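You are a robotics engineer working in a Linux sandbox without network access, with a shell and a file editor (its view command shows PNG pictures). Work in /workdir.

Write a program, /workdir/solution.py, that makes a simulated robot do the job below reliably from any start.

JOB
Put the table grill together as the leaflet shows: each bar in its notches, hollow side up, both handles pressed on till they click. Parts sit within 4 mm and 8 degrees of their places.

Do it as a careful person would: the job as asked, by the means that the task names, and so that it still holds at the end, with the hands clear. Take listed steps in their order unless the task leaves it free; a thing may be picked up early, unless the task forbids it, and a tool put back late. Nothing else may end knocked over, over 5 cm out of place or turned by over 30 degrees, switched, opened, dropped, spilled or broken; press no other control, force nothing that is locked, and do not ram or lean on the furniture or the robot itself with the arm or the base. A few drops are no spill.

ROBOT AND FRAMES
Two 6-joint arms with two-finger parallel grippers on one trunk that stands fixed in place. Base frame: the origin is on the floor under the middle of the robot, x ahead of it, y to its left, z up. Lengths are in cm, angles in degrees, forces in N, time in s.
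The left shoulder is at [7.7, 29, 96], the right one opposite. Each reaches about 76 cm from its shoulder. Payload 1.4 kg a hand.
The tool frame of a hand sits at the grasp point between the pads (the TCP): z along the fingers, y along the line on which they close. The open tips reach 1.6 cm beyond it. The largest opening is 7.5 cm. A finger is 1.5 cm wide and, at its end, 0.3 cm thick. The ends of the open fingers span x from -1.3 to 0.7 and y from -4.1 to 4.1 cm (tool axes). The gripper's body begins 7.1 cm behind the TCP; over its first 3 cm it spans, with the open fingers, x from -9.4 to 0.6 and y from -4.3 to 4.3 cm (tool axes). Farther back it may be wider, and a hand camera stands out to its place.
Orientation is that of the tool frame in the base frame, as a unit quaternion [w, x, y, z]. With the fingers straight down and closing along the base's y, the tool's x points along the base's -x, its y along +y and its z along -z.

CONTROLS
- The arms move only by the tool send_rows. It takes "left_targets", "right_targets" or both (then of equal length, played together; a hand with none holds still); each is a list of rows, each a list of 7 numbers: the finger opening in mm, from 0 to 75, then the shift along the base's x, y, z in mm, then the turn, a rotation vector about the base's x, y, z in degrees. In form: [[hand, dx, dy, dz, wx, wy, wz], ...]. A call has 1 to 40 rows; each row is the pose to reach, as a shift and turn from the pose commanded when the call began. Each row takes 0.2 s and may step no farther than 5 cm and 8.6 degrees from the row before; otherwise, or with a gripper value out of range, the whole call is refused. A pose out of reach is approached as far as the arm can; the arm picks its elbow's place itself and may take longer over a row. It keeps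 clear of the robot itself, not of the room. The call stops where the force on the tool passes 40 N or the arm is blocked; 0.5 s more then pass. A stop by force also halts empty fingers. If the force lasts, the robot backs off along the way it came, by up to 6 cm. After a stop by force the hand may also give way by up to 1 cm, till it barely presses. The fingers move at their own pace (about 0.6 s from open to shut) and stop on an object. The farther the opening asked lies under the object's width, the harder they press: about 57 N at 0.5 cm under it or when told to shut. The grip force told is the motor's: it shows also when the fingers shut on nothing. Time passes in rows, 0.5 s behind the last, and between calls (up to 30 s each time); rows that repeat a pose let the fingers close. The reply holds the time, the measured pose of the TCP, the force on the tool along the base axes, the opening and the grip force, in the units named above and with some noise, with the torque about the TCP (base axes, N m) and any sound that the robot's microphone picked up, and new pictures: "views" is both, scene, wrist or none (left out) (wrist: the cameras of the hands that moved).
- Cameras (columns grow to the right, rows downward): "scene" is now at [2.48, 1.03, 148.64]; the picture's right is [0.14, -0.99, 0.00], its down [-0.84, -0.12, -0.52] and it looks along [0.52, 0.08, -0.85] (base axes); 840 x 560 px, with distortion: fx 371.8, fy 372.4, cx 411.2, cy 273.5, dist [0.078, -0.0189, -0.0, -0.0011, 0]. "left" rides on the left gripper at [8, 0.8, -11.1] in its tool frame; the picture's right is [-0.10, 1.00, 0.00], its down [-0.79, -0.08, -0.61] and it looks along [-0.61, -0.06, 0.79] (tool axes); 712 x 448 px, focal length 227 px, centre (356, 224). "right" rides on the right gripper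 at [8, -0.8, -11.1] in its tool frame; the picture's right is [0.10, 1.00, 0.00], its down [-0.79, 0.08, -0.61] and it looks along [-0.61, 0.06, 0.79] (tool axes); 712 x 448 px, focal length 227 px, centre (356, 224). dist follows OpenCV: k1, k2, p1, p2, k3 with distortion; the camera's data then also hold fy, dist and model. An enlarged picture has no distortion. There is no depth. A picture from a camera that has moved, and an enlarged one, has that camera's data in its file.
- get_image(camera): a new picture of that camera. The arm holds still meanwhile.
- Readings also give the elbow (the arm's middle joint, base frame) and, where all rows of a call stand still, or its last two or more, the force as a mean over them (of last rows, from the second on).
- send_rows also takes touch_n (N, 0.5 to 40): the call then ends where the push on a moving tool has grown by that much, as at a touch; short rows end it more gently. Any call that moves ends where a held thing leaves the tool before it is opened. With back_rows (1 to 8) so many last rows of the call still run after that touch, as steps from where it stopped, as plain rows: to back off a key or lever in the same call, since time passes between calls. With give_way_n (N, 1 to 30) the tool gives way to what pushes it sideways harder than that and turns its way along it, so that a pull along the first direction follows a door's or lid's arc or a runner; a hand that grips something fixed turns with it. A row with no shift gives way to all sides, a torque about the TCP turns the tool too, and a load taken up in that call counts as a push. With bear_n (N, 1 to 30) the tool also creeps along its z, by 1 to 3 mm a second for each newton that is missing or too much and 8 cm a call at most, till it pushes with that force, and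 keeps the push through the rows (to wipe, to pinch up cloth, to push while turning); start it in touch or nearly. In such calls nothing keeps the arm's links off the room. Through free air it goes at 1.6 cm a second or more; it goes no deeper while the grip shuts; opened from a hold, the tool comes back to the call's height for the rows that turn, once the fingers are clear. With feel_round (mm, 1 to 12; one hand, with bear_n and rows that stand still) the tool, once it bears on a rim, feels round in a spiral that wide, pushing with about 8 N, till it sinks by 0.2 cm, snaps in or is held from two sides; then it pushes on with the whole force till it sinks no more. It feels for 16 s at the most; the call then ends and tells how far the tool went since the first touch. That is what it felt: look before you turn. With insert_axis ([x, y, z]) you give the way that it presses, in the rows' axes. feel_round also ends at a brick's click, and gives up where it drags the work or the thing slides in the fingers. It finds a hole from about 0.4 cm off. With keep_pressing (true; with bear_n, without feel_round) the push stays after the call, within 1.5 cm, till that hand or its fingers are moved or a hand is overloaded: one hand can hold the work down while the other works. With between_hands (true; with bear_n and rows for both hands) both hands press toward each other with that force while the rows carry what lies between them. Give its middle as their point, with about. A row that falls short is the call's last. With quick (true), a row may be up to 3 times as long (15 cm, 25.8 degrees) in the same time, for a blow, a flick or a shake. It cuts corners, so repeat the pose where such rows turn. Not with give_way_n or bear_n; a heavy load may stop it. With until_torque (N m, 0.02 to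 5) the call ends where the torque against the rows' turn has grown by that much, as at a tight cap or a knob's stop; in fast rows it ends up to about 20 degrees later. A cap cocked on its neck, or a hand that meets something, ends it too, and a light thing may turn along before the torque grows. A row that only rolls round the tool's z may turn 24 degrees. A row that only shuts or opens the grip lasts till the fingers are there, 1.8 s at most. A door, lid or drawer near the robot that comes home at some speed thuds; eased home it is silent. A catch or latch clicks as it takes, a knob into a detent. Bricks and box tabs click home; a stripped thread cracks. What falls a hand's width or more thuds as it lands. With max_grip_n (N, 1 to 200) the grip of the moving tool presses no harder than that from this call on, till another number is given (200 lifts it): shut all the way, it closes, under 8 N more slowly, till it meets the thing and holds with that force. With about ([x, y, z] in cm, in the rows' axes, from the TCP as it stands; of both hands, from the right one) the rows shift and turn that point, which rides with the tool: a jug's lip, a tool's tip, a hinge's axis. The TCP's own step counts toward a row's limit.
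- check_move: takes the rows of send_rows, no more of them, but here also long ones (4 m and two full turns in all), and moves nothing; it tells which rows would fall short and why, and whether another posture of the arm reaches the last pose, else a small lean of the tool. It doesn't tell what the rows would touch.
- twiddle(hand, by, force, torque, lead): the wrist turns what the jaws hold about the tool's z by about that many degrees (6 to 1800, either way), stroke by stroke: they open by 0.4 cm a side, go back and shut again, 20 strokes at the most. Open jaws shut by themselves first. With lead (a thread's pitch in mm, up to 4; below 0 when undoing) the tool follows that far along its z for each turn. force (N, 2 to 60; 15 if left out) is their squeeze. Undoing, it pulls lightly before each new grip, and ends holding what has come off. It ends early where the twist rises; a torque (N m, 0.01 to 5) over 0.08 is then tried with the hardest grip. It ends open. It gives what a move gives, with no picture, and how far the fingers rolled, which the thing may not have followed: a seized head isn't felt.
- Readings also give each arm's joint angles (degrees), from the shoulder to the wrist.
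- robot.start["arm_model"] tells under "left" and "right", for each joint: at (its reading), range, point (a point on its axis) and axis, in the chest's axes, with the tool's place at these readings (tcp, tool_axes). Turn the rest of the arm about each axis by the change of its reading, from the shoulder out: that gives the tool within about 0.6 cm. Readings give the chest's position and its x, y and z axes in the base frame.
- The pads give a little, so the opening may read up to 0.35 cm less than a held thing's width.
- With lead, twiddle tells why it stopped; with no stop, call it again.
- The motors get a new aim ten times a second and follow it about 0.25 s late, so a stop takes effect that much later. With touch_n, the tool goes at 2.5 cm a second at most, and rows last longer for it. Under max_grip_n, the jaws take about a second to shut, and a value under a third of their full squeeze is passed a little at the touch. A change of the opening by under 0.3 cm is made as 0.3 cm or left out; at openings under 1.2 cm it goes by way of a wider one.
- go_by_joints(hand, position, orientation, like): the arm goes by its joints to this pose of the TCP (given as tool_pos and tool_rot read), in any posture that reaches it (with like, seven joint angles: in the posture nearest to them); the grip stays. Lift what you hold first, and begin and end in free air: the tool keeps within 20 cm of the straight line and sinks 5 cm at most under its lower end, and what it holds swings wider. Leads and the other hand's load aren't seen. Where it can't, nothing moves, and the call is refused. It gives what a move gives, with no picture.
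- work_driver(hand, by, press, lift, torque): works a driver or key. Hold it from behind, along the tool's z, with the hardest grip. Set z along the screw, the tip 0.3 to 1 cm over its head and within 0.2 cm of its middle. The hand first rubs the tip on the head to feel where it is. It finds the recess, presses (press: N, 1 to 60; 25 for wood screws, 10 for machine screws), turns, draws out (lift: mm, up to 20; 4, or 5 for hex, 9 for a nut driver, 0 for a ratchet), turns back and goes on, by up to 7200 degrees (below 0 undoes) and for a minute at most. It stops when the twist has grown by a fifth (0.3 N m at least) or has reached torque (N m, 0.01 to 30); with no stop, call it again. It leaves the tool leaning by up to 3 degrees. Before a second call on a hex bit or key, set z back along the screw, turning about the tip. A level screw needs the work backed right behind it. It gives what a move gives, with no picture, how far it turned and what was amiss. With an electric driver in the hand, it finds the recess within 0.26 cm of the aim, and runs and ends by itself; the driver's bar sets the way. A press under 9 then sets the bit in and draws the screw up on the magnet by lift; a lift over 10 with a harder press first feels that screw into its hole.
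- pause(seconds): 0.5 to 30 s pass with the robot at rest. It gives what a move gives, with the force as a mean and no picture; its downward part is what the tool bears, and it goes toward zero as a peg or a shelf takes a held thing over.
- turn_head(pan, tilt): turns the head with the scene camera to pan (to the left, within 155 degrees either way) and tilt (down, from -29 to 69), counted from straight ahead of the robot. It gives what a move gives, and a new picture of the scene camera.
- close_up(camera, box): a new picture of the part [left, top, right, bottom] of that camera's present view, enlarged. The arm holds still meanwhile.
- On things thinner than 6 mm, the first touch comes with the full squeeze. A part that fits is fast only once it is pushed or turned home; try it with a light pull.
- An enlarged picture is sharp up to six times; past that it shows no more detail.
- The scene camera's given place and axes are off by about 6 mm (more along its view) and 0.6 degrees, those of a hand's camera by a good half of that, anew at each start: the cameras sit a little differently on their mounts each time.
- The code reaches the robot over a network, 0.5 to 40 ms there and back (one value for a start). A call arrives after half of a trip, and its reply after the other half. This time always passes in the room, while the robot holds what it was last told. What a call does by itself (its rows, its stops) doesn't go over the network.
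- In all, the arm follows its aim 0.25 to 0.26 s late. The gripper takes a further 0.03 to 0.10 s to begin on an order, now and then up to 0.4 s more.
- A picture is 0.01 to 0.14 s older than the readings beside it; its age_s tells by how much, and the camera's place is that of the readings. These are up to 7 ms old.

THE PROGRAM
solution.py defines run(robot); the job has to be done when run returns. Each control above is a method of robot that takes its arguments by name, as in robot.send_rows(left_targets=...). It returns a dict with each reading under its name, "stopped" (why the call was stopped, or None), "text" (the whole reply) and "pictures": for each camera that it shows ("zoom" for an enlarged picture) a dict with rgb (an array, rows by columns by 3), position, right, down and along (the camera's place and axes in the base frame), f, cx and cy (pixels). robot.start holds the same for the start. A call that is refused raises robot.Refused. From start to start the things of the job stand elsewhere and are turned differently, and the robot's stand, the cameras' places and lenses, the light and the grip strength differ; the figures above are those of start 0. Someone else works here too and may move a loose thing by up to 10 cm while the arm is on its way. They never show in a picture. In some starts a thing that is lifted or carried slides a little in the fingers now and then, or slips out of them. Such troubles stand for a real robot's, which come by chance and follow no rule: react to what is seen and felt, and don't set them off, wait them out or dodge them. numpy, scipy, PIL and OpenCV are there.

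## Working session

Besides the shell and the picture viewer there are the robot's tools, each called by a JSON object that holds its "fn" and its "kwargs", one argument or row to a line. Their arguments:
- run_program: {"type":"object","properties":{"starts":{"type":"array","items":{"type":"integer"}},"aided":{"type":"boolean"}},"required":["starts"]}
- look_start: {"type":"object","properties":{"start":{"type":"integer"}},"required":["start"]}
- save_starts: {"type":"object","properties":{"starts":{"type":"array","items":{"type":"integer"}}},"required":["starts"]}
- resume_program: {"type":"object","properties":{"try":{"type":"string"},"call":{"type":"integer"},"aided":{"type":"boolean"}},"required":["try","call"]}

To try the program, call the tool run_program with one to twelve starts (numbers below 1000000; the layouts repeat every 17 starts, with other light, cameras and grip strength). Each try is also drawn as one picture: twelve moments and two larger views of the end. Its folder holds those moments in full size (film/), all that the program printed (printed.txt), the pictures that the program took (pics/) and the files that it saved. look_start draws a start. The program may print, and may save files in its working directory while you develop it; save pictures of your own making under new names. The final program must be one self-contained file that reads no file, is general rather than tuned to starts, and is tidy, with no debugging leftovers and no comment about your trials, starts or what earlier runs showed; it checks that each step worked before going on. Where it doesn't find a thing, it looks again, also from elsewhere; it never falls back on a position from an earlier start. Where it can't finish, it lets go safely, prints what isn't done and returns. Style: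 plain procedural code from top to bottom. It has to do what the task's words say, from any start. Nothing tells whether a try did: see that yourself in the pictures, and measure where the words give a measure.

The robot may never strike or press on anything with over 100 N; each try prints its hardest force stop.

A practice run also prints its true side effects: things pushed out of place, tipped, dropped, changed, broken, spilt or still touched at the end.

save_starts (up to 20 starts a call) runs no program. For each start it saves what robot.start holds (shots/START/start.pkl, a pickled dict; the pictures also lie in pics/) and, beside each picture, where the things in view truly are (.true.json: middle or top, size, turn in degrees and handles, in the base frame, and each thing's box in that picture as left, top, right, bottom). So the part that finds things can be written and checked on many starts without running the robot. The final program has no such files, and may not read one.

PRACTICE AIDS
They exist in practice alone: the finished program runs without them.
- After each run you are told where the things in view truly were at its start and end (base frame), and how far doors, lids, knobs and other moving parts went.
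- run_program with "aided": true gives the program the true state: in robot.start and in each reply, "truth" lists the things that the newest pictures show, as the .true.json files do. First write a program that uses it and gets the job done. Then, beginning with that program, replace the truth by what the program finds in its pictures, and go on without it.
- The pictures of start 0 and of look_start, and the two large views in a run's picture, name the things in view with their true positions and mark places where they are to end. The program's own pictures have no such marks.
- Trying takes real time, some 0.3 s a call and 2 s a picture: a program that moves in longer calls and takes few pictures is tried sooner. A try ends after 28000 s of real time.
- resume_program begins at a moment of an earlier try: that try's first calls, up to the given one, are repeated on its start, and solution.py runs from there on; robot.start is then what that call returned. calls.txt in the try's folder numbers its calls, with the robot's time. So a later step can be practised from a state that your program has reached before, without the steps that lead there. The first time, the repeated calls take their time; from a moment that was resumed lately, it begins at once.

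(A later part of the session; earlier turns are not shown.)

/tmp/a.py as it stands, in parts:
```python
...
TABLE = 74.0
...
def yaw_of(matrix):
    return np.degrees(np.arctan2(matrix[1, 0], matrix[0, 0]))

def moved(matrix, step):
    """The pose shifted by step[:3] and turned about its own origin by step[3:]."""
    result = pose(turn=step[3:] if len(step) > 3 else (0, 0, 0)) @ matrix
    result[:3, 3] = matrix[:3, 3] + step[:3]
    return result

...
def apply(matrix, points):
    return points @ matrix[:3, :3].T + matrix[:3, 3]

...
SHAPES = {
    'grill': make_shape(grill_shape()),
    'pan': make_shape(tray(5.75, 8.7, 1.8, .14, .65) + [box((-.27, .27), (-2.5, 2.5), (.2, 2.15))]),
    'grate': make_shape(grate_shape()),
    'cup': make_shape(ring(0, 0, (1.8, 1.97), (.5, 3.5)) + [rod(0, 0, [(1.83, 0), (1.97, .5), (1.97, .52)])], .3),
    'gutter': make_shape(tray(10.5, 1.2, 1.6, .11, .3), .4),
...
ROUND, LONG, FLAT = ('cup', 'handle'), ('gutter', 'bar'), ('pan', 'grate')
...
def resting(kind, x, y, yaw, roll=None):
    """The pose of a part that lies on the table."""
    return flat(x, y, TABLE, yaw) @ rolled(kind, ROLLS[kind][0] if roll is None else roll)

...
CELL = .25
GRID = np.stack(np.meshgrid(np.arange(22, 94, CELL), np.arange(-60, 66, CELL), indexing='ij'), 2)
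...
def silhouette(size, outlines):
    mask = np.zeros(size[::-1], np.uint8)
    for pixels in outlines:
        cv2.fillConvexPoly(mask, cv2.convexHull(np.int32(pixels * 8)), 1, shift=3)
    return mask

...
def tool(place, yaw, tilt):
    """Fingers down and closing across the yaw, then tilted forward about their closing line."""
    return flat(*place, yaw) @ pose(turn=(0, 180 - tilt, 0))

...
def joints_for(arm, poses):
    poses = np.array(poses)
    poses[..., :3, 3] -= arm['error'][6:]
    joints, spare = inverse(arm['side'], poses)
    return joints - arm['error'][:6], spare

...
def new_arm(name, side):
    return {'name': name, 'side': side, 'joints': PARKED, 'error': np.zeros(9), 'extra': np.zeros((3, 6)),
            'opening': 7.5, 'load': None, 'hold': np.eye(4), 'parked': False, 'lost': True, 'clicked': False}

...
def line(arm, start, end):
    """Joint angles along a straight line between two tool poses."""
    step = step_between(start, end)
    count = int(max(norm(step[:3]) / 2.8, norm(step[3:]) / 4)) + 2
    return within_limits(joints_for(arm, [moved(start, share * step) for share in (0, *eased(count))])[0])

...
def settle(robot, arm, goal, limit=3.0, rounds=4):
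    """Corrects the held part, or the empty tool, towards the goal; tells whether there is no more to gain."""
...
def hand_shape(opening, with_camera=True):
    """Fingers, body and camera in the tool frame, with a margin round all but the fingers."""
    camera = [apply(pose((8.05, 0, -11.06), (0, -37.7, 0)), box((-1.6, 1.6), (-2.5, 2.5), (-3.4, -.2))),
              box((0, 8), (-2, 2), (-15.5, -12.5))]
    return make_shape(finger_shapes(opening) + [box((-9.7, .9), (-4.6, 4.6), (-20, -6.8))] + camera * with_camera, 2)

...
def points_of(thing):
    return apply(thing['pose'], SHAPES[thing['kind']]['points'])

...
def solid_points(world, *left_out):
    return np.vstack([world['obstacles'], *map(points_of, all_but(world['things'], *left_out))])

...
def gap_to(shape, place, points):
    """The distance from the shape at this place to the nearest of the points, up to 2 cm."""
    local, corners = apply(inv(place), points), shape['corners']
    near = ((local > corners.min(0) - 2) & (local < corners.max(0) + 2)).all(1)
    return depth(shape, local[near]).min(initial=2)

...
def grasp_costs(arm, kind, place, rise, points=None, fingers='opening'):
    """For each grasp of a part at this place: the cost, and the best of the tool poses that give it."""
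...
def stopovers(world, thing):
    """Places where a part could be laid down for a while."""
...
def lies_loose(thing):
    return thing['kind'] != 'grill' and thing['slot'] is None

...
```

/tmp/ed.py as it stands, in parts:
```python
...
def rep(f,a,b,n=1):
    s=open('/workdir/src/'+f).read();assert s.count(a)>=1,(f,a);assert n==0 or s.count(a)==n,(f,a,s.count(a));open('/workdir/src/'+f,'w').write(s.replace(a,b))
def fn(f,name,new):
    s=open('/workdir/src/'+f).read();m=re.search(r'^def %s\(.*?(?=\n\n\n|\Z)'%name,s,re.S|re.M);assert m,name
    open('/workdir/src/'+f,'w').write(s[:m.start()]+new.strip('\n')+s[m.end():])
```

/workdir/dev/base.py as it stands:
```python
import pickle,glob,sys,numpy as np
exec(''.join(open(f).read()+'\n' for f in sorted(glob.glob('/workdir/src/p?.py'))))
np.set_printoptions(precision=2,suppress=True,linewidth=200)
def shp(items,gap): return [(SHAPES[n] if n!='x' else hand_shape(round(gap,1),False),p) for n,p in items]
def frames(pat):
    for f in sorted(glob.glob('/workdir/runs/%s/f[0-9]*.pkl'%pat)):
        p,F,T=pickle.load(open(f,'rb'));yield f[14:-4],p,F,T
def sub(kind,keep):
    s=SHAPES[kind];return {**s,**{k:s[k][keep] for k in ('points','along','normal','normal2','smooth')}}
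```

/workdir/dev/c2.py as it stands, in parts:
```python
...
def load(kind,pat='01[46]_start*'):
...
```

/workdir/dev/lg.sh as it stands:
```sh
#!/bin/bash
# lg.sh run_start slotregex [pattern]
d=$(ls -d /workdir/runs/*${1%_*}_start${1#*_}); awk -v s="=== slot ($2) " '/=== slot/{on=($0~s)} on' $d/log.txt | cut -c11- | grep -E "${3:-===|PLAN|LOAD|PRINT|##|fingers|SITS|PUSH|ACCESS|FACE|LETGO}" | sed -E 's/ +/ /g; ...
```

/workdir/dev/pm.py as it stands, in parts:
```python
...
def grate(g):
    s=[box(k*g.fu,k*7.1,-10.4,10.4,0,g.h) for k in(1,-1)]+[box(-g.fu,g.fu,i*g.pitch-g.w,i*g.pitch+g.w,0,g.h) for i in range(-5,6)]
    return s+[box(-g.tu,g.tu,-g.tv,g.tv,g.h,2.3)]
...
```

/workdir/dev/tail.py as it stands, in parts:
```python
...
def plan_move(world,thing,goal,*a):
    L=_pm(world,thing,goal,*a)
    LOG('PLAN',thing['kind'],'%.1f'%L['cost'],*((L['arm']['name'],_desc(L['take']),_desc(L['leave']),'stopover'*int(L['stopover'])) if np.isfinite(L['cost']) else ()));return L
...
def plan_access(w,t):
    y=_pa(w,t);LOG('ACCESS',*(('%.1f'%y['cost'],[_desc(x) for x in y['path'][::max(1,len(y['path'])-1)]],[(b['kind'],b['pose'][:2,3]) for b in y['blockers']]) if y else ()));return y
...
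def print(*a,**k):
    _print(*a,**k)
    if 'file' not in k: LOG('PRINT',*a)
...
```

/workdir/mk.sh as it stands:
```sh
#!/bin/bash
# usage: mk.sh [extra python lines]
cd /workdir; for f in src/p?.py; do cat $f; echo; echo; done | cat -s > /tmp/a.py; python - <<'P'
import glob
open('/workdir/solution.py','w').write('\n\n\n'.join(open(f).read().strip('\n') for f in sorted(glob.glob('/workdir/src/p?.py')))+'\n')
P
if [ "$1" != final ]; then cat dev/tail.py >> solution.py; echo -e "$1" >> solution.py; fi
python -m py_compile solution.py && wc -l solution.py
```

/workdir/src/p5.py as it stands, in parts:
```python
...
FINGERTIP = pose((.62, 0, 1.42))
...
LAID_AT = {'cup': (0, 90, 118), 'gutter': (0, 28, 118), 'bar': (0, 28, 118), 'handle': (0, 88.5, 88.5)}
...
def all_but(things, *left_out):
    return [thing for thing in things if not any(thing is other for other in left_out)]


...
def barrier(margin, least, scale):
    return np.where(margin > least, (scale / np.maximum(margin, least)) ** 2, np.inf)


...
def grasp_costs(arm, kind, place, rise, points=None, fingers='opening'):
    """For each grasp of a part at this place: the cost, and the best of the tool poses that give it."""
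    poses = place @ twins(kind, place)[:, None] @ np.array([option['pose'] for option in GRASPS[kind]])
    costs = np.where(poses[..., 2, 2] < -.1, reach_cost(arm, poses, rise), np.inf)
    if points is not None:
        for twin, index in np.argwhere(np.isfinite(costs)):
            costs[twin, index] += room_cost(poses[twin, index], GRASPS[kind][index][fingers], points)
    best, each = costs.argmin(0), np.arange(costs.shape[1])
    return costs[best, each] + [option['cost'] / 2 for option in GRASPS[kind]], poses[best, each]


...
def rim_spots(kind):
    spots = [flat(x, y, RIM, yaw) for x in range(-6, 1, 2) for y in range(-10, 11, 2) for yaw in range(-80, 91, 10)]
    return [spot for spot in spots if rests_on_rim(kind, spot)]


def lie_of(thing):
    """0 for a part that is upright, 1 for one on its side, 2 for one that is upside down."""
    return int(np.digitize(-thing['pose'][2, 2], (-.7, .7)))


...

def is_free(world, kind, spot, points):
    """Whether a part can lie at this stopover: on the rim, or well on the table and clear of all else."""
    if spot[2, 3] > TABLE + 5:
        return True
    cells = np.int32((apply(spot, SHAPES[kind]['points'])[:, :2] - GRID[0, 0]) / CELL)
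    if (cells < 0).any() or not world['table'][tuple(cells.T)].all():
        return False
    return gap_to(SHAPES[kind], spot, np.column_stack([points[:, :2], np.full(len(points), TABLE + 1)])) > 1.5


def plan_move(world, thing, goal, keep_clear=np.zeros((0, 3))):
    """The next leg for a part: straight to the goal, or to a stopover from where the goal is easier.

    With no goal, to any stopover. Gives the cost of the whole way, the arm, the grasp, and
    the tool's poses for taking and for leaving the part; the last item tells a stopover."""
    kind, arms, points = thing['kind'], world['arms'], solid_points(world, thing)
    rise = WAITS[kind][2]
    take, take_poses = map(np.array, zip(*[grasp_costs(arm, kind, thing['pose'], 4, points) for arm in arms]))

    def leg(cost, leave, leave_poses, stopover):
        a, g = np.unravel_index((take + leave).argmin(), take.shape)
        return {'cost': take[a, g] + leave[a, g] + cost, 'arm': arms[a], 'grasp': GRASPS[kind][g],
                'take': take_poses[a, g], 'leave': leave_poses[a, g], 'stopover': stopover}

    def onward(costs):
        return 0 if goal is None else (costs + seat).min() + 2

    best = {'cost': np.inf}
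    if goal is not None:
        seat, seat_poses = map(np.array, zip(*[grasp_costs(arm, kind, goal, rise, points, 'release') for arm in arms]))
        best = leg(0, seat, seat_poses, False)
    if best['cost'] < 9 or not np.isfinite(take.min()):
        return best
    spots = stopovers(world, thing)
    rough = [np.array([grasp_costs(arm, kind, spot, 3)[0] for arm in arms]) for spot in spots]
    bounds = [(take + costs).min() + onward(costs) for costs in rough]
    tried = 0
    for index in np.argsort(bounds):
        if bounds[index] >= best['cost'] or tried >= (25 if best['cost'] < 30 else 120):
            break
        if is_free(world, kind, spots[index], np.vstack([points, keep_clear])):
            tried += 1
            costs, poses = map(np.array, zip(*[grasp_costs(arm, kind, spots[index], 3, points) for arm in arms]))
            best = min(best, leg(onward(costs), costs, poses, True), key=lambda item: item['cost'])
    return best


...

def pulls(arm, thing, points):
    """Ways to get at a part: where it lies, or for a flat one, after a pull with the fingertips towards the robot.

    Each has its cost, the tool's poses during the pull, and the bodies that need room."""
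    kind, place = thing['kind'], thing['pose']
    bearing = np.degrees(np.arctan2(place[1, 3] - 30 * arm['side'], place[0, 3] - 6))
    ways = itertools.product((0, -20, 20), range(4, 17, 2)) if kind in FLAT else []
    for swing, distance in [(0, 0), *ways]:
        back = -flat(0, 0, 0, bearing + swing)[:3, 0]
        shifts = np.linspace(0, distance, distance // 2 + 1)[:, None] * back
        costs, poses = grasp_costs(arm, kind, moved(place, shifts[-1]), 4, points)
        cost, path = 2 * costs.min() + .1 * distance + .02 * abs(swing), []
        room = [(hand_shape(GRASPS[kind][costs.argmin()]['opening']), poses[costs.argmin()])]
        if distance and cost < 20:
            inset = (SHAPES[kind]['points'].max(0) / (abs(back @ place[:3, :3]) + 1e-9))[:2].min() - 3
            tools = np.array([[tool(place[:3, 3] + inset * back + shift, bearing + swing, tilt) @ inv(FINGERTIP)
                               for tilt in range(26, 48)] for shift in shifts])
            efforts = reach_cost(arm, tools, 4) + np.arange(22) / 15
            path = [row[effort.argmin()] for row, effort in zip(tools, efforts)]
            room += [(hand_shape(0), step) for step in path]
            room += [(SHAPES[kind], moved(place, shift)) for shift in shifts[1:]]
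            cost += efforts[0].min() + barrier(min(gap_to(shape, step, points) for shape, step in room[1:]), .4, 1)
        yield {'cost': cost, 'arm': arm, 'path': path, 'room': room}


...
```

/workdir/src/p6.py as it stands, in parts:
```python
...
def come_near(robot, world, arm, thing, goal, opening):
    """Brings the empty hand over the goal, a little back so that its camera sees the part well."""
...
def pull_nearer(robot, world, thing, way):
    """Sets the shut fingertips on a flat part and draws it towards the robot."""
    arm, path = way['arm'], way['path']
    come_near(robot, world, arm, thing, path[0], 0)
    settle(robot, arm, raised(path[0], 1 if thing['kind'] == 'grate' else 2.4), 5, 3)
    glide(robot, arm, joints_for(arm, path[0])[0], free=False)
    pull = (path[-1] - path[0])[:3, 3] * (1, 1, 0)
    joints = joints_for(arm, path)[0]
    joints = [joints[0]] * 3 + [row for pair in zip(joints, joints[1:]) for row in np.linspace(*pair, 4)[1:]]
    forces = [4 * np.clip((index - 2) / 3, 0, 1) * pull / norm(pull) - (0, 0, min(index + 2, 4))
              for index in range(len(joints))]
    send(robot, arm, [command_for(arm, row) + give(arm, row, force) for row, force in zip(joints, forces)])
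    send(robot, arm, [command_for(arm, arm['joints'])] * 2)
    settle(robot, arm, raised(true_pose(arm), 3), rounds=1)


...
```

```bash
cd /workdir; rm -rf src_old5; cp -r src src_old5; cat > /tmp/e.py <<'E'
exec(open('/workdir/dev/ed.py').read())
rep('src/p5.py',"poses[..., 2, 2] < -.1,","poses[..., 2, 2] < -.25,")
rep('src/p5.py','''def pulls(arm, thing, points):''','''def hook_point(kind, place, back):
    """Where the fingertips catch a flat part to draw it back: behind the pan's wall, or in a slot of the grate."""
    way = (back @ place[:3, :3])[:2]
    x, y = way * ({'pan': (2.8, 5.7), 'grate': (5.1, 9)}[kind] / (abs(way) + 1e-9)).min()
    return apply(place, np.array([x, y // 2 * 2 + 1 if kind == 'grate' else y, 0]))


def pulls(arm, thing, points):''')
rep('src/p5.py','''            inset = (SHAPES[kind]['points'].max(0) / (abs(back @ place[:3, :3]) + 1e-9))[:2].min() - 3
            tools = np.array([[tool(place[:3, 3] + inset * back + shift, bearing + swing, tilt) @ inv(FINGERTIP)
                               for tilt in range(26, 48)] for shift in shifts])
''','''            tools = np.array([[tool(tip, bearing + swing, tilt) @ inv(FINGERTIP) for tilt in range(26, 48)]
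                              for tip in hook_point(kind, place, back) + shifts])
''')
rep('src/p6.py','''    arm, path = way['arm'], way['path']
    come_near(robot, world, arm, thing, path[0], 0)
    settle(''','''    arm, planned = way['arm'], thing['pose']
    come_near(robot, world, arm, thing, way['path'][0], 0)
    shift = (thing['pose'] @ inv(planned) @ way['path'][0] - way['path'][0])[:3, 3]
    path = [moved(step, shift) for step in way['path']]
    settle(''')
E
python /tmp/e.py; cat dev/ed.py; cat dev/sim.py; cat dev/x_press.py | head -20
```

```text
import re
def rep(f,a,b,n=1):
    s=open('/workdir/src/'+f).read();assert s.count(a)>=1,(f,a);assert n==0 or s.count(a)==n,(f,a,s.count(a));open('/workdir/src/'+f,'w').write(s.replace(a,b))
def fn(f,name,new):
    s=open('/workdir/src/'+f).read();m=re.search(r'^def %s\(.*?(?=\n\n\n|\Z)'%name,s,re.S|re.M);assert m,name
    open('/workdir/src/'+f,'w').write(s[:m.start()]+new.strip('\n')+s[m.end():])
# planner-only simulation: parts are teleported, the travel paths are checked
exec(open('/workdir/dev/base.py').read())
import time,copy
from multiprocessing import Pool
LOGS=[]
def drive(robot,arm,path,free=True):
    P=np.array(path);arm['path']=P;arm['joints']=P[-1]
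_rt=route;RT=[]
def route(arm,goal,level,points):
    r=_rt(arm,goal,level,points);RT.append((r[0],level));return r
def go(world,arm,goal,tag):
    RT.clear();approach(None,world,arm,goal);g,l=max(RT,key=first);miss=step_between(true_pose(arm),goal)
    pts=solid_points(world,arm['load']);B=[(hand_shape(arm['opening']),np.eye(4))]+([(SHAPES[arm['load']['kind']],arm['hold'])] if arm['load'] else [])
    allgap=min(gap_to(s,true_pose(arm,q)@p,pts) for q in arm['path'][3:] for s,p in B)
    body=min(np.r_[99,(lambda c:c[abs(c[:,1])<20,0])(apply(true_pose(arm,q),hand_shape(7.5)['corners']))].min() for q in arm['path'])
    if g<2 or norm(miss[:3])>.5 or allgap<.3 or body<BODY_FRONT: LOGS.append('!%s gap %.1f miss %.1f all %.1f body %.1f'%(tag,g,norm(miss[:3]),allgap,body))
    return l
def inspect(robot,world,thing): return True
def move(robot,world,thing,leg,slot):
    arm,k=leg['arm'],thing['kind'];goal=leg['leave']@inv(leg['grasp']['pose']);arm['opening']=leg['grasp']['opening']
    go(world,arm,drawn_back(raised(leg['take'],5),2),k+'-near');arm.update(load=thing,hold=inv(leg['grasp']['pose']),grasp=leg['grasp'],joints=joints_for(arm,leg['take'])[0],opening=round(leg['grasp']['width'],1))
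    d=way_out(world,arm);arm['joints']=within_limits(joints_for(arm,raised(d[-1] if d else leg['take'],2.5))[0])
    l=go(world,arm,(raised(goal,2.5) if leg['stopover'] else moved(goal,world['things'][0]['pose'][:3,:3]@WAITS[k]))@inv(arm['hold']),k+'-carry')
    let_go(arm);thing['pose']=goal;arm['joints']=within_limits(joints_for(arm,raised(leg['leave'],3 if leg['stopover'] else WAITS[k][2]+1))[0])
    if not leg['stopover']: thing['slot']=slot
    LOGS.append('%s%s%s%.0f/%d'%(k[:3],arm['name'][0].upper(),'>' if leg['stopover'] else '',leg['cost'],l-TABLE));go(world,arm,true_pose(arm,PARKED),k+'-park')
def pull_nearer(robot,world,thing,way):
    thing['pose']=moved(thing['pose'],(way['path'][-1]-way['path'][0])[:3,3]*(1,1,0));LOGS.append('PULL%.0f'%way['cost'])
def simulate(W):
    LOGS.clear();W['arms']=[new_arm('left',1),new_arm('right',-1)];tries=np.zeros(12);t=time.time()
    try:
        while open_slots(W):
            s=open_slots(W)[0];tries[s]+=1
            if tries[s]>9: raise Trouble('loop')
            advance(None,W,s)
    except Trouble as e: LOGS.append('FAIL '+str(e))
    return ' '.join(LOGS)+' %.0fs'%(time.time()-t)
def one(f): return f[14:-9]+' '+simulate(pickle.load(open(f,'rb')))
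if __name__=='__main__':
    for r in Pool(2).imap(one,sorted(glob.glob('/workdir/runs/%s/w005.pkl'%sys.argv[1]))): print(r,flush=True)

np.set_printoptions(precision=1,suppress=True,linewidth=200)
def run(robot):
    def show(tag,r): print(tag,r['t'],r['right_tool_pos'],r['right_ft_force'],r['right_joint angles'],r['stopped'],[l for l in r['text'].split('\n') if not l.startswith(('left','right','t:','chest','head','stop'))])
    r=robot.pause(seconds=.5);show('start',r)
    arm=new_arm('right',-1);take_readings(arm,r);arm['hold']=pose((0,0,.6));q=arm['motors'];push=give(arm,q,(0,0,-1))
    def rows(forces,f0=0): return [[0,*(step_between(forward(-1,q+f0*push),forward(-1,q+f*push))*(10,10,10,1,1,1)).tolist()] for f in forces]
    for F in (16,22,28):
        up=list(np.linspace(0,F,9)[1:])
        r=robot.send_rows(right_targets=rows(up+[F]*3+up[::-1][1:]+[0]),views='none',**OPT(F));show('ramp%d'%F,r)
        if 'snap' in r['text']: break
    show('end',robot.pause(seconds=.5))
OPT=lambda F:{}Traceback (most recent call last):
  File "/tmp/e.py", line 2, in <module>
    rep('src/p5.py',"poses[..., 2, 2] < -.1,","poses[..., 2, 2] < -.25,")
    ~~~^^^^^^^^^^^^^^^^^^^^^^^^^^^^^^^^^^^^^^^^^^^^^^^^^^^^^^^^^^^^^^^^^^
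  File "<string>", line 3, in rep
FileNotFoundError: [Errno 2] No such file or directory: '/workdir/src/src/p5.py'
```

```bash
cd /workdir; sed -i "s#'src/p#'p#" /tmp/e.py; python /tmp/e.py; ./mk.sh; nproc; time python dev/sim.py '023_*'; time python dev/sim.py '020_start[18]*' 
```

```text
1615 solution.py
2
023_start0 panL0/15 graR>3/15 graL1/15 cupR1/13 gutL0/13 barR6/13 barR1/15 barR1/16 barL1/15 barL1/15 barL6/15 hanR2/18 hanL0/13 62s
023_start1 panL0/15 graR>3/15 graL0/13 cupL1/9 gutL0/13 barR>9/10 barR6/13 barL1/15 barL1/15 barL1/15 barL1/15 barL6/15 hanL>3/9 hanR0/13 hanL0/13 72s
023_start13 panL>5/13 panR3/13 barR>0/7 PULL4 graR2/13 cupR1/15 gutR1/13 barR5/13 barR1/15 barR1/15 barL1/15 barL1/15 barL6/15 hanR>3/4 hanR0/10 hanL0/15 81s
023_start15 panL0/13 graR>3/13 graL1/15 cupL1/9 gutL1/13 barR6/13 barR1/15 barL1/15 barL1/15 barL1/15 barL6/15 hanR0/18 hanL1/13 75s
023_start16 panL0/15 graR>3/13 graL0/15 cupL1/9 gutL0/13 barR6/13 barL1/15 barL1/15 barL1/15 barL1/15 barL6/15 hanR1/13 hanL0/10 51s
023_start2 panL>8/13 panL6/13 FAIL there is no way to take the grate 11s
023_start3 panL>4/15 panR1/13 graR1/13 cupR1/10 gutR1/13 barR5/13 barR1/15 barR1/15 barR2/15 barL1/15 barL6/15 hanR>3/6 hanR0/10 hanL1/16 61s
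023_start4 panL2/15 PULL2 graR>4/15 graL1/15 cupL1/9 gutL1/13 barR>8/6 barL6/13 barL1/15 barL1/15 barL1/15 barL1/15 barL6/15 hanL2/16 hanL0/15 53s
023_start5 panL>5/15 panR3/13 barR>0/6 PULL3 graR>4/15 graR2/15 cupR1/13 gutL1/13 barR5/13 barR1/15 barR1/15 barL1/15 barL1/15 barL6/15 hanR>2/4 hanR0/16 hanL2/16 87s
023_start6 panL1/13 cupR>0/13 PULL4 graR1/15 cupR1/9 gutR1/13 barR5/13 barR1/15 barR1/15 barL1/15 barL1/15 barL6/15 hanR2/15 hanL>2/4 hanL0/9 69s
023_start7 panL4/13 graR>4/13 graR0/16 cupR1/9 gutR0/13 barR5/13 barR1/15 barR1/15 barR1/15 barL1/15 barL6/15 hanR>3/9 hanR0/10 hanL1/15 75s
023_start9 panL0/13 graR>3/13 graL0/15 cupL1/9 gutL0/13 barR5/13 barR1/15 barL1/15 barL3/15 barL1/15 barL6/15 hanL>3/4 hanR0/15 hanL>2/4 hanL0/9 73s
020_start10 panL>4/15 panR1/13 barR>1/12 PULL3 graR>4/15 graR1/16 cupR1/9 gutR1/13 barR7/15 barR1/15 barR1/15 barL3/15 barL1/15 barL6/15 hanR1/18 hanL3/13 73s
020_start11 panL1/13 graR>3/15 graL1/13 cupL1/9 gutL1/13 barR6/13 barR1/15 barL1/15 barL1/15 barL2/15 barL6/15 hanL>3/12 hanR0/19 hanL3/12 70s
020_start12 panL0/13 graR>3/15 graL1/13 cupR1/13 gutL1/13 barR6/13 barR1/15 barR1/15 barL1/15 barL1/15 barL6/15 hanR1/18 hanL2/12 77s
020_start13 panL>5/13 panR3/13 barR>0/7 PULL4 graR2/15 cupR1/15 gutR1/13 barR5/13 barR1/15 barR1/15 barL1/15 barL1/15 barL6/15 hanR>3/4 hanR0/12 hanL0/15 76s
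Still running in the background as job /tmp/bash_jobs.1000/e3d2a1c59a5e (pid 8744).
real	6m30.031s
user	12m50.543s
sys	0m0.151s
```

```bash
cd /workdir; kill -- -$(cat /tmp/bash_jobs.1000/e3d2a1c59a5e/pid); dev/lg.sh 023_2 '0|1' '===|PLAN|ACCESS|PRINT|INSPECT' | cut -c1-200; cat dev/base.py | head -20
```

```text
=== slot 0 pan call 5
 INSPECT 6 pan [67.3 37.45 74.14] roll 0 -> 0 ([66.0, 37.4, 75.1], 0) 0:275 0:273
PLAN pan 8.3 left (66.9 37.3 76.2 y14 t40 l0) (60.3 8.5 86.6 y-1 t40 l0) stopover
=== slot 0 pan call 33
PLAN pan 2.7 left (60.1 8.4 86.6 y-1 t48 l0) (66.2 4.4 80.0 y-1 t48 l0) 
=== slot 1 grate call 65
 INSPECT 66 grate [77.4 -26.25 74.03] roll -0 -> 0 ([77.0, -26.0, 75.1], 0) 0:1136 0:1132
PLAN grate inf
ACCESS 3.8 ['(72.0 -26.5 75.5 y3 t47 l0)', '(60.5 -27.1 75.6 y3 t26 l0)'] [('bar', array([54.22, -22.95]))]
PLAN bar 1.4 right (50.8 -23.7 76.4 y13 t44 l0) (48.7 16.8 76.5 y20 t44 l0) stopover
=== slot 1 grate call 94
 INSPECT 95 grate [77.4 -26.25 74.03] roll -0 -> 0 ([77.0, -26.0, 75.1], 0) 0:1139 0:1136
PLAN grate inf
ACCESS 3.7 ['(72.0 -26.5 75.5 y3 t47 l0)', '(60.5 -27.1 75.6 y3 t26 l0)'] []
=== slot 1 grate call 110
 INSPECT 111 grate [68.11 -26.89 73.97] roll -0 -> 0 ([67.8, -26.7, 75.1], 0) 0:1187 0:1182
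PLAN grate 5.2 right (67.8 -27.1 76.2 y31 t42 l0) (60.1 -1.5 86.7 y9 t42 l0) stopover
=== slot 1 grate call 135
PLAN grate 2.2 left (60.1 -1.4 86.7 y9 t51 l0) (66.2 4.4 82.5 y-1 t51 l0) 
import pickle,glob,sys,numpy as np
exec(''.join(open(f).read()+'\n' for f in sorted(glob.glob('/workdir/src/p?.py'))))
np.set_printoptions(precision=2,suppress=True,linewidth=200)
def shp(items,gap): return [(SHAPES[n] if n!='x' else hand_shape(round(gap,1),False),p) for n,p in items]
def frames(pat):
    for f in sorted(glob.glob('/workdir/runs/%s/f[0-9]*.pkl'%pat)):
        p,F,T=pickle.load(open(f,'rb'));yield f[14:-4],p,F,T
def sub(kind,keep):
    s=SHAPES[kind];return {**s,**{k:s[k][keep] for k in ('points','along','normal','normal2','smooth')}}
```

```bash
cd /workdir; cat > /tmp/q.py <<'E'
exec(open('/workdir/dev/base.py').read())
for f in ('w005','w065'):
  W=pickle.load(open('/workdir/runs/023_start2/%s.pkl'%f,'rb'))
  if f=='w005': W['arms']=[new_arm('left',1),new_arm('right',-1)]
  t=[t for t in W['things'] if t['kind']=='grate'][0];print(f,t['pose'][:3,3],yaw_of(t['pose']),W['arms'][1]['error'])
  others=[o for o in W['things'] if lies_loose(o) and o is not t];pts=solid_points(W,t,*others)
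  print([round(w['cost'],1) for w in pulls(W['arms'][1],t,pts)])
  back=np.array([-1,0,0.]);tip=hook_point('grate',t['pose'],back);print(tip)
  for tilt in (40,44,47,50,53):
    T=tool(tip,3,tilt)@inv(FINGERTIP);print(tilt,joints_for(W['arms'][1],T),apply(T,np.vstack(hand_shape(0)['solids'][4:]))[:,2].min()-74)
E
python /tmp/q.py
```

```text
w005 [ 77.49 -26.29  74.01] 27.885615924778097 [0. 0. 0. 0. 0. 0. 0. 0. 0.]
[np.float64(inf), np.float64(10.3), np.float64(4.2), np.float64(3.7), np.float64(3.5), np.float64(3.5), np.float64(3.6), np.float64(3.7), np.float64(13.2), np.float64(4.8), np.float64(4.2), np.float64(4.0), np.float64(4.0), np.float64(4.1), np.float64(4.2), np.float64(27.4), np.float64(6.5), np.float64(5.8), np.float64(5.6), np.float64(5.7), np.float64(inf), np.float64(inf)]
[ 71.58 -26.02  73.99]
40 (array([ 3.54, 81.99, 28.5 , 29.5 , 90.34,  0.41]), np.float64(0.42647451059040975)) 3.2579462597453244
44 (array([ 3.55, 74.67, 45.65, 15.68, 90.38,  0.39]), np.float64(1.9855632655073663)) 2.255969384838764
47 (array([ 3.56, 71.67, 53.67,  7.66, 90.41,  0.38]), np.float64(3.0974828281957727)) 1.4969865223764174
50 (array([ 3.56, 69.59, 60.05,  0.36, 90.43,  0.36]), np.float64(4.152826886583412)) 0.7338848742702879
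53 (array([ 3.57, 68.13, 65.37, -6.5 , 90.46,  0.34]), np.float64(5.144753290371156)) -0.0703383535774833
w065 [ 77.48 -26.28  74.  ] 27.90766516387187 [0. 0. 0. 0. 0. 0. 0. 0. 0.]
[np.float64(inf), np.float64(10.9), np.float64(4.2), np.float64(3.7), np.float64(3.5), np.float64(3.5), np.float64(3.6), np.float64(3.7), np.float64(14.2), np.float64(4.8), np.float64(4.2), np.float64(4.1), np.float64(4.0), np.float64(4.1), np.float64(4.2), np.float64(32.2), np.float64(6.5), np.float64(5.8), np.float64(5.6), np.float64(5.7), np.float64(inf), np.float64(inf)]
[ 71.57 -26.02  74.  ]
40 (array([ 3.54, 81.91, 28.66, 29.42, 90.35,  0.41]), np.float64(0.435748736110142)) 3.2607360250835455
44 (array([ 3.55, 74.63, 45.73, 15.64, 90.38,  0.4 ]), np.float64(1.9948887136422115)) 2.258759150176985
47 (array([ 3.56, 71.64, 53.73,  7.63, 90.41,  0.38]), np.float64(3.1068504096900185)) 1.4997762877146386
50 (array([ 3.57, 69.56, 60.11,  0.34, 90.43,  0.36]), np.float64(4.162238962558639)) 0.7366746396085091
53 (array([ 3.58, 68.11, 65.42, -6.53, 90.46,  0.35]), np.float64(5.154211282203683)) -0.06754858823926213
```

```bash
cd /workdir; cat > /tmp/q.py <<'E'
exec(open('/workdir/dev/base.py').read())
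for f in ('w005','w065'):
  W=pickle.load(open('/workdir/runs/023_start2/%s.pkl'%f,'rb'))
  if f=='w005': W['arms']=[new_arm('left',1),new_arm('right',-1)]
  t=[t for t in W['things'] if t['kind']=='grate'][0]
  print([(o['kind'],o['pose'][:2,3].round(),round(yaw_of(o['pose']))) for o in W['things']])
  way=plan_access(W,t);print(way['cost'],way['path'][0][:3,3],way['path'][-1][:3,3],[(b['kind'],b['pose'][:2,3]) for b in way['blockers']])
  room = np.vstack([apply(place, shape['points']) for shape, place in way['room']])
  for o in way['blockers']:
    print([grasp_costs(a,o['kind'],o['pose'],4,solid_points(W,o))[0].min() for a in W['arms']], plan_move(W,o,None,room[room[:,2]<TABLE+6])['cost'])
E
python /tmp/q.py
```

```text
[('grill', array([67.,  4.]), -1), ('pan', array([67., 37.]), 14), ('cup', array([46., -6.]), -1), ('handle', array([40., 35.]), 91), ('gutter', array([40.,  0.]), 93), ('bar', array([46., 25.]), 174), ('bar', array([48., 30.]), -1), ('grate', array([ 77., -26.]), 28), ('bar', array([ 49., -35.]), -1), ('handle', array([46.,  3.]), -149), ('bar', array([ 47., -14.]), 0), ('bar', array([ 54., -23.]), 13), ('bar', array([51., 42.]), 64)]
3.474645677028457 [ 70.97 -26.05  75.42] [ 59.53 -26.65  75.54] [('bar', array([ 54.18, -22.94]))]
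[np.float64(inf), np.float64(0.1217429082965173)] inf
[('grill', array([67.,  4.]), -1), ('pan', array([67.,  4.]), -2), ('cup', array([46., -6.]), -1), ('handle', array([40., 35.]), 91), ('gutter', array([40.,  0.]), 93), ('bar', array([46., 25.]), 173), ('bar', array([48., 30.]), -1), ('bar', array([ 47., -14.]), 0), ('grate', array([ 77., -26.]), 28), ('bar', array([ 49., -35.]), -1), ('handle', array([46.,  3.]), -148), ('bar', array([ 54., -23.]), 13), ('bar', array([51., 42.]), 64)]
3.4766930334509176 [ 70.96 -26.05  75.42] [ 59.52 -26.64  75.55] [('bar', array([ 54.22, -22.95]))]
[np.float64(inf), np.float64(0.12179350102188691)] 1.3715996041932677
```

```bash
cd /workdir; cat > /tmp/q.py <<'E'
exec(open('/workdir/dev/base.py').read())
ims=[]
for f in ('023_start2/w065','023_start13/w070'):
  W=pickle.load(open('/workdir/runs/%s.pkl'%f,'rb'))
  t=[t for t in W['things'] if t['kind']=='grate'][0]
  way=plan_access(W,t);room = np.vstack([apply(place, shape['points']) for shape, place in way['room']]);room=room[room[:,2]<TABLE+6]
  o=way['blockers'][0];P=np.vstack([solid_points(W,o),room]);P2=np.column_stack([P[:,:2],np.full(len(P),TABLE+1)])
  px=lambda p:(int((70-p[1])*7),int((100-p[0])*7))
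  im=np.full((560,980,3),255,np.uint8)
  for c in GRID[::3,::3][W['table'][::3,::3]>0]: cv2.circle(im,px(c),2,(200,230,230),-1)
  for p in room: cv2.circle(im,px(p),1,(255,200,200),-1)
  for p in W['obstacles']: cv2.circle(im,px(p),1,(0,0,255),-1)
  for q in W['things']:
    for p in points_of(q): cv2.circle(im,px(p),1,(0,0,0),-1)
  n=[]
  for s in stopovers(W,o):
    cells = np.int32((apply(s, SHAPES['bar']['points'])[:, :2] - GRID[0, 0]) / CELL)
    if (cells < 0).any() or not W['table'][tuple(cells.T)].all(): continue
    g=gap_to(SHAPES['bar'],s,P2)
    if g>.6:
      c=grasp_costs(way['arm'],'bar',s,3,solid_points(W,o))[0].min();n.append((g,c))
      if c<10: cv2.line(im,px(apply(s,np.array([9.5,0,0]))),px(apply(s,np.array([-9.5,0,0]))),(0,180,0) if g>1.5 else (0,160,255),1)
  n=np.array(n);print(f,[(m,int(((n[:,0]>m)&(n[:,1]<10)).sum())) for m in (.6,1,1.5)]);ims.append(im)
cv2.imwrite('/workdir/pics/o1.png',np.vstack(ims))
E
python /tmp/q.py
```

```text
023_start2/w065 [(0.6, 33), (1, 13), (1.5, 1)]
023_start13/w070 [(0.6, 44), (1, 27), (1.5, 10)]
```

View /workdir/pics/o1.png

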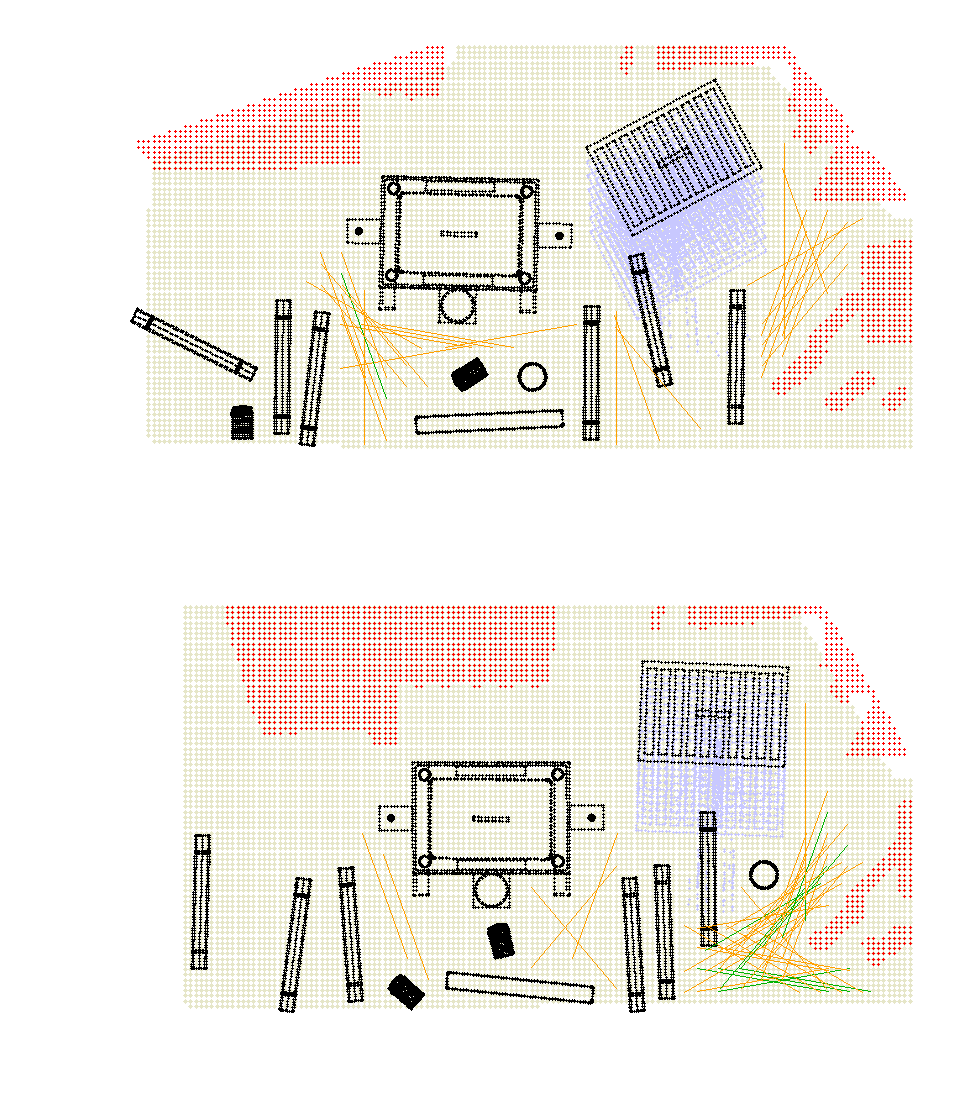

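```bash
cd /workdir; for f in runs/0[12]*/log.txt; do grep -H -B30 -A14 'no longer where' $f | grep -E 'no longer|INSPECT' | cut -c1-150 | sed 's#/log.txt##;s#runs/##'; done | awk '{$2="";$3=""; print}' | cut -c1-140 | head -60; sed -n 1,75p src/p3.py
```

```text
011_start0:   PRINT the bar is no longer where it was
011_start1:1786   the handle is no longer where it was
011_start11:   PRINT the gutter is no longer where it was
011_start11:   PRINT the gutter is no longer where it was
011_start11:   PRINT the gutter is no longer where it was
014_start6:   PRINT the pan is no longer where it was
016_start5:   PRINT the bar is no longer where it was
016_start5:   PRINT the bar is no longer where it was
016_start5:   PRINT the bar is no longer where it was
016_start5:   PRINT the bar is no longer where it was
016_start5:   PRINT the bar is no longer where it was
016_start5:   PRINT the bar is no longer where it was
020_start16:   PRINT the bar is no longer where it was
020_start16:   PRINT the bar is no longer where it was
020_start16:   PRINT the bar is no longer where it was
020_start16:1000   the bar is no longer where it was
020_start16:1030   the bar is no longer where it was
020_start16:1059   the bar is no longer where it was
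023_start0-   INSPECT 6 pan [65.38 32.49 74.04] roll 0 -> 0 ([64.8, 32.4, 75.1], 0) 0:303 0:298
023_start0:   PRINT the pan is no longer where it was
023_start0-   INSPECT 18 pan [64.48 40.9 74.06] roll 0 -> 0 ([63.8, 40.7, 75.1], 0) 0:296 0:295
023_start15-1537   399 handle [40.04 4.59 75.56] roll 89 -> 89 ([39.5, 4.5, 75.5], 88) 89:51 -88:-21 88:-75 -89:-76 88:-84
023_start15:1556   the handle is no longer where it was
023_start15-1588   413 handle [34.91 8.84 75.53] roll 88 -> 89 ([34.4, 8.7, 75.5], 88) 89:35 89:34 -88:-9 -88:-49 88:-59 88
023_start3-   INSPECT 226 bar [ 44.46 -24.39 73.92] roll 0 -> 1 ([44.3, -24.2, 75.0], 0) 1:273 2:216 -163:24 -128:-18 -180:-35
023_start3:   PRINT the bar is no longer where it was
023_start3-   INSPECT 236 bar [ 41.89 -33.87 73.95] roll 0 -> 1 ([41.9, -33.7, 75.0], 0) 1:201 4:102 -173:14 -180:8 -114:-16 90
# ---------------------------------------------------------------- the survey by the head camera

CELL = .25
GRID = np.stack(np.meshgrid(np.arange(22, 94, CELL), np.arange(-60, 66, CELL), indexing='ij'), 2)
ON_TABLE = (.6, .6, .06, .3, .3, 5)  # likely errors of a part that lies flat
ASKEW = (.7, .7, .7, 7, 7, 5)  # and of one that lies on something


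def grid_at(height):
    return np.dstack([GRID, np.full(GRID.shape[:2], TABLE + height)])


def top_view(view, layer, height):
    """A layer of the picture as seen from above, true for things at this height over the table."""
    pixels = np.float32(project(view, grid_at(height)))
    return cv2.remap(layer, pixels, None, cv2.INTER_LINEAR, borderMode=cv2.BORDER_REPLICATE)


def enlarged(robot, whole, corners):
    """An enlarged picture of the head camera that covers these points."""
    pixels = project(whole, corners)
    low, high = np.maximum(pixels.min(0), 0), np.minimum(pixels.max(0), whole['size'])
    return robot.close_up(camera='scene', box=[int(v) for v in (*low, *high)])['pictures']['zoom']


def stitched(tiles):
    """Joins enlarged pictures that were taken from one place."""
    f = max(tile['f'] for tile in tiles)
    corners = np.array([(np.array([u, v]) - (tile['cx'], tile['cy'])) * f / tile['f']
                        for tile in tiles for u, v in ((0, 0), tile['rgb'].shape[1::-1])])
    centre, size = -corners.min(0), np.ptp(corners, axis=0).astype(int)
    total, weights = 0, 1e-6
    for tile in tiles:
        scale = f / tile['f']
        shift = centre - .5 - scale * (np.array([tile['cx'], tile['cy']]) - .5)
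        ramp = np.minimum(np.arange(tile['rgb'].shape[1]), np.arange(tile['rgb'].shape[1])[::-1]) + 1.
        layers = np.float32(np.dstack([tile['rgb'], np.ones(tile['rgb'].shape[:2])]) * ramp[:, None])
        layers = cv2.warpAffine(layers, np.column_stack([scale * np.eye(2), shift]), tuple(size), flags=cv2.INTER_CUBIC)
        total, weights = total + layers[..., :3], weights + np.maximum(layers[..., 3:], 0)
    return dict(tiles[0], rgb=np.clip(total / weights, 0, 255), f=f, cx=centre[0], cy=centre[1])


def colour_layers(view):
    """How much each pixel looks like steel, copper or black paint, judged against the table's wood."""
    image = view['image']
    warmth, light = image[..., 0] - image[..., 2], image[..., 1]
    warmth, light = (layer - np.median(top_view(view, layer, 0)[40:170, 110:390]) for layer in (warmth, light))
    steel, copper = np.clip(-warmth / .15 - .3, 0, 1), np.clip(warmth / .15 - .6, 0, 1)
    black = steel * np.clip(-light / .3 - .7, 0, 1)
    odd = np.maximum(steel, copper) > .8
    wood = cv2.erode(np.uint8(top_view(view, np.float32(~odd & (light > -.3)), 0) > .5), np.ones((5, 5), np.uint8))
    labels, stats = cv2.connectedComponentsWithStats(wood)[1:3]
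    large = (wood > 0) & (stats[labels, cv2.CC_STAT_AREA] > stats[1:, cv2.CC_STAT_AREA].max() / 10)
    return {'grill': black, 'pan': steel, 'grate': steel, 'gutter': steel, 'bar': steel,
            'cup': copper, 'handle': copper, 'odd': odd, 'dim': light < -.12,
            'table': silhouette(wood.shape[::-1], [np.argwhere(large)[:, ::-1]])}


def silhouette(size, outlines):
    mask = np.zeros(size[::-1], np.uint8)
    for pixels in outlines:
        cv2.fillConvexPoly(mask, cv2.convexHull(np.int32(pixels * 8)), 1, shift=3)
    return mask


def covered(view, kind, place):
    return silhouette(view['size'], [project(view, apply(place, solid)) for solid in SHAPES[kind]['solids']])


def unexplained(view, things):
    """The pixels that belong to none of these things."""
    known = sum(covered(view, thing['kind'], thing['pose']) for thing in things)
    return cv2.dilate(known, np.ones((7, 7), np.uint8)) == 0
```

```bash
cd /workdir; cat > /tmp/e.py <<'E'
exec(open('/workdir/dev/ed.py').read())
fn('p5.py','stopovers','''
def cells_of(points):
    return np.clip(np.int32((points[:, :2] - GRID[0, 0]) / CELL), 0, np.array(GRID.shape[:2]) - 1)


def free_room(world, thing, keep_clear):
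    """For each cell of the table, the distance to the nearest other thing or point that has to stay clear."""
    outlines = [cells_of(apply(other['pose'], solid))[:, ::-1]
                for other in all_but(world['things'], thing) for solid in SHAPES[other['kind']]['solids']]
    free = 1 - silhouette(world['table'].shape[::-1], outlines)
    free[tuple(cells_of(np.vstack([world['obstacles'], keep_clear])).T)] = 0
    return CELL * cv2.distanceTransform(free, cv2.DIST_L2, 5) * world['table']


def stopovers(world, thing, keep_clear):
    """Places where a part could be laid down for a while, each with a cost that grows the tighter it is there."""
    kind, grill = thing['kind'], world['things'][0]['pose']
    if kind in FLAT:
        return [(grill @ spot, 0) for spot in rim_spots(kind)]
    roll, step, room = LAID_AT[kind][lie_of(thing)], 2 if kind in LONG else 3, free_room(world, thing, keep_clear)
    yaws = range(0, 360, 30) if roll else range(0, 180, 15) if kind in LONG else [0]
    spots = [resting(kind, x, y, yaw, roll) for x in range(34, 71, step) for y in range(-45, 52, step) for yaw in yaws]
    gaps = [room[tuple(cells_of(apply(spot, SHAPES[kind]['points'])).T)].min() for spot in spots]
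    return [(spot, barrier(gap, .8, 2) - 1 if gap < 2 else 0) for spot, gap in zip(spots, gaps) if gap > .8]
''')
s=open('/workdir/src/p5.py').read()
a=s.index('def is_free(');b=s.index('def plan_move(');open('/workdir/src/p5.py','w').write(s[:a]+s[b:])
rep('p5.py','''    spots = stopovers(world, thing)
    rough = [np.array([grasp_costs(arm, kind, spot, 3)[0] for arm in arms]) for spot in spots]
    bounds = [(take + costs).min() + onward(costs) for costs in rough]
    tried = 0
    for index in np.argsort(bounds):
        if bounds[index] >= best['cost'] or tried >= (25 if best['cost'] < 30 else 120):
            break
        if is_free(world, kind, spots[index], np.vstack([points, keep_clear])):
            tried += 1
            costs, poses = map(np.array, zip(*[grasp_costs(arm, kind, spots[index], 3, points) for arm in arms]))
            best = min(best, leg(onward(costs), costs, poses, True), key=lambda item: item['cost'])
    return best''','''    spots = stopovers(world, thing, keep_clear)
    rough = [np.array([grasp_costs(arm, kind, spot, 3)[0] for arm in arms]) + tight for spot, tight in spots]
    bounds = [(take + costs).min() + onward(costs) for costs in rough]
    for tried, index in enumerate(np.argsort(bounds)):
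        if bounds[index] >= best['cost'] or tried >= (25 if best['cost'] < 30 else 120):
            break
        spot, tight = spots[index]
        costs, poses = map(np.array, zip(*[grasp_costs(arm, kind, spot, 3, points) for arm in arms]))
        best = min(best, leg(onward(costs + tight), costs + tight, poses, True), key=lambda item: item['cost'])
    return best''')
rep('p5.py',"return [(spot, barrier(gap, .8, 2) - 1 if gap < 2 else 0) for spot, gap in zip(spots, gaps) if gap > .8]","return [(spot, max(4 / gap ** 2 - 1, 0)) for spot, gap in zip(spots, gaps) if gap > .8]")
E
python /tmp/e.py; ./mk.sh; cat > /tmp/q.py <<'E'
exec(open('/workdir/dev/base.py').read())
import time
for f in ('023_start2/w005','023_start2/w065','023_start13/w070'):
  W=pickle.load(open('/workdir/runs/%s.pkl'%f,'rb'))
  t=[t for t in W['things'] if t['kind']=='grate'][0]
  way=plan_access(W,t);room = np.vstack([apply(place, shape['points']) for shape, place in way['room']]);room=room[room[:,2]<TABLE+6]
  o=way['blockers'][0];t0=time.time();L=plan_move(W,o,None,room);g=L['leave']@inv(L['grasp']['pose']);print(f,L['cost'],g[:2,3],yaw_of(g),len(stopovers(W,o,room)),time.time()-t0)
  h=[t for t in W['things'] if t['kind']=='handle'][0];t0=time.time();print(len(stopovers(W,h,room)),plan_move(W,h,None)['cost'],time.time()-t0)
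E
python /tmp/q.py
```

```text
1618 solution.py
023_start2/w005 0.24659693647455624 [ 44. -25.] 45.000000000000014 74 0.9081411361694336
685 0.13265819406188317 0.9351978302001953
023_start2/w065 0.24664752919992586 [ 44. -25.] 45.000000000000014 391 0.9860210418701172
1107 0.13371399135315534 1.0890905857086182
023_start13/w070 0.24049367011462822 [ 46. -37.] -60.000000000000036 411 1.3727786540985107
1151 0.13640606086398757 1.112483263015747
```

```bash
cd /workdir; cat > /tmp/q.py <<'E'
exec(open('/workdir/dev/base.py').read())
ims=[]
for f in ('023_start2/w065','023_start13/w070'):
  W=pickle.load(open('/workdir/runs/%s.pkl'%f,'rb'))
  t=[t for t in W['things'] if t['kind']=='grate'][0]
  way=plan_access(W,t);room = np.vstack([apply(place, shape['points']) for shape, place in way['room']]);room=room[room[:,2]<TABLE+6]
  o=way['blockers'][0];R=free_room(W,o,room);im=cv2.cvtColor(np.uint8(np.clip(R/3,0,1)*255),cv2.COLOR_GRAY2BGR)
  L=plan_move(W,o,None,room);g=L['leave']@inv(L['grasp']['pose']);im[tuple(cells_of(apply(g,SHAPES['bar']['points'])).T)]=(0,0,255)
  ims.append(im[::-1,::-1])
cv2.imwrite('/workdir/pics/o1.png',cv2.resize(np.hstack(ims),None,fx=1.3,fy=1.3))
E
python /tmp/q.py; (python dev/sim.py '023_*'; python dev/sim.py '020_start8';python dev/sim.py '020_start1[0124]') 2>&1 | cut -c1-220
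```

```text
Still running in the background as job /tmp/bash_jobs.1000/ef826929a688 (pid 9124).
```

View /workdir/pics/o1.png

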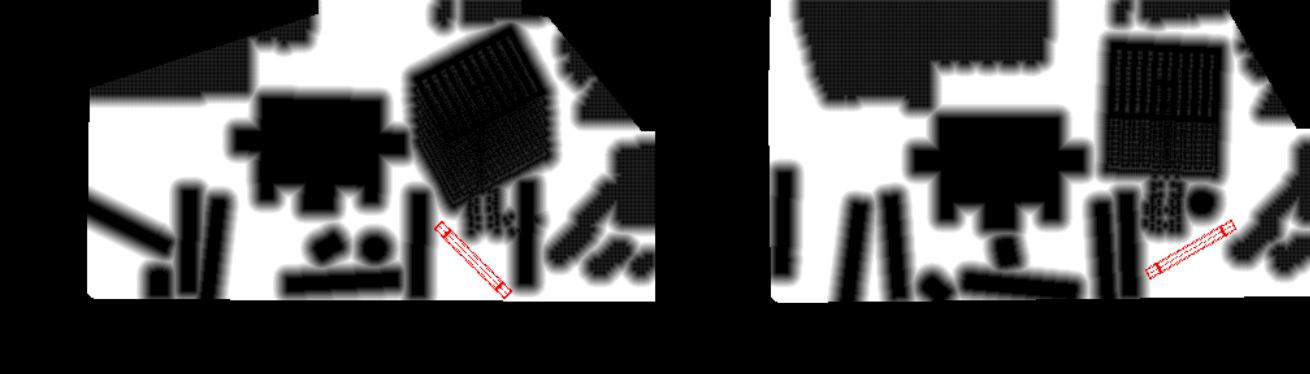

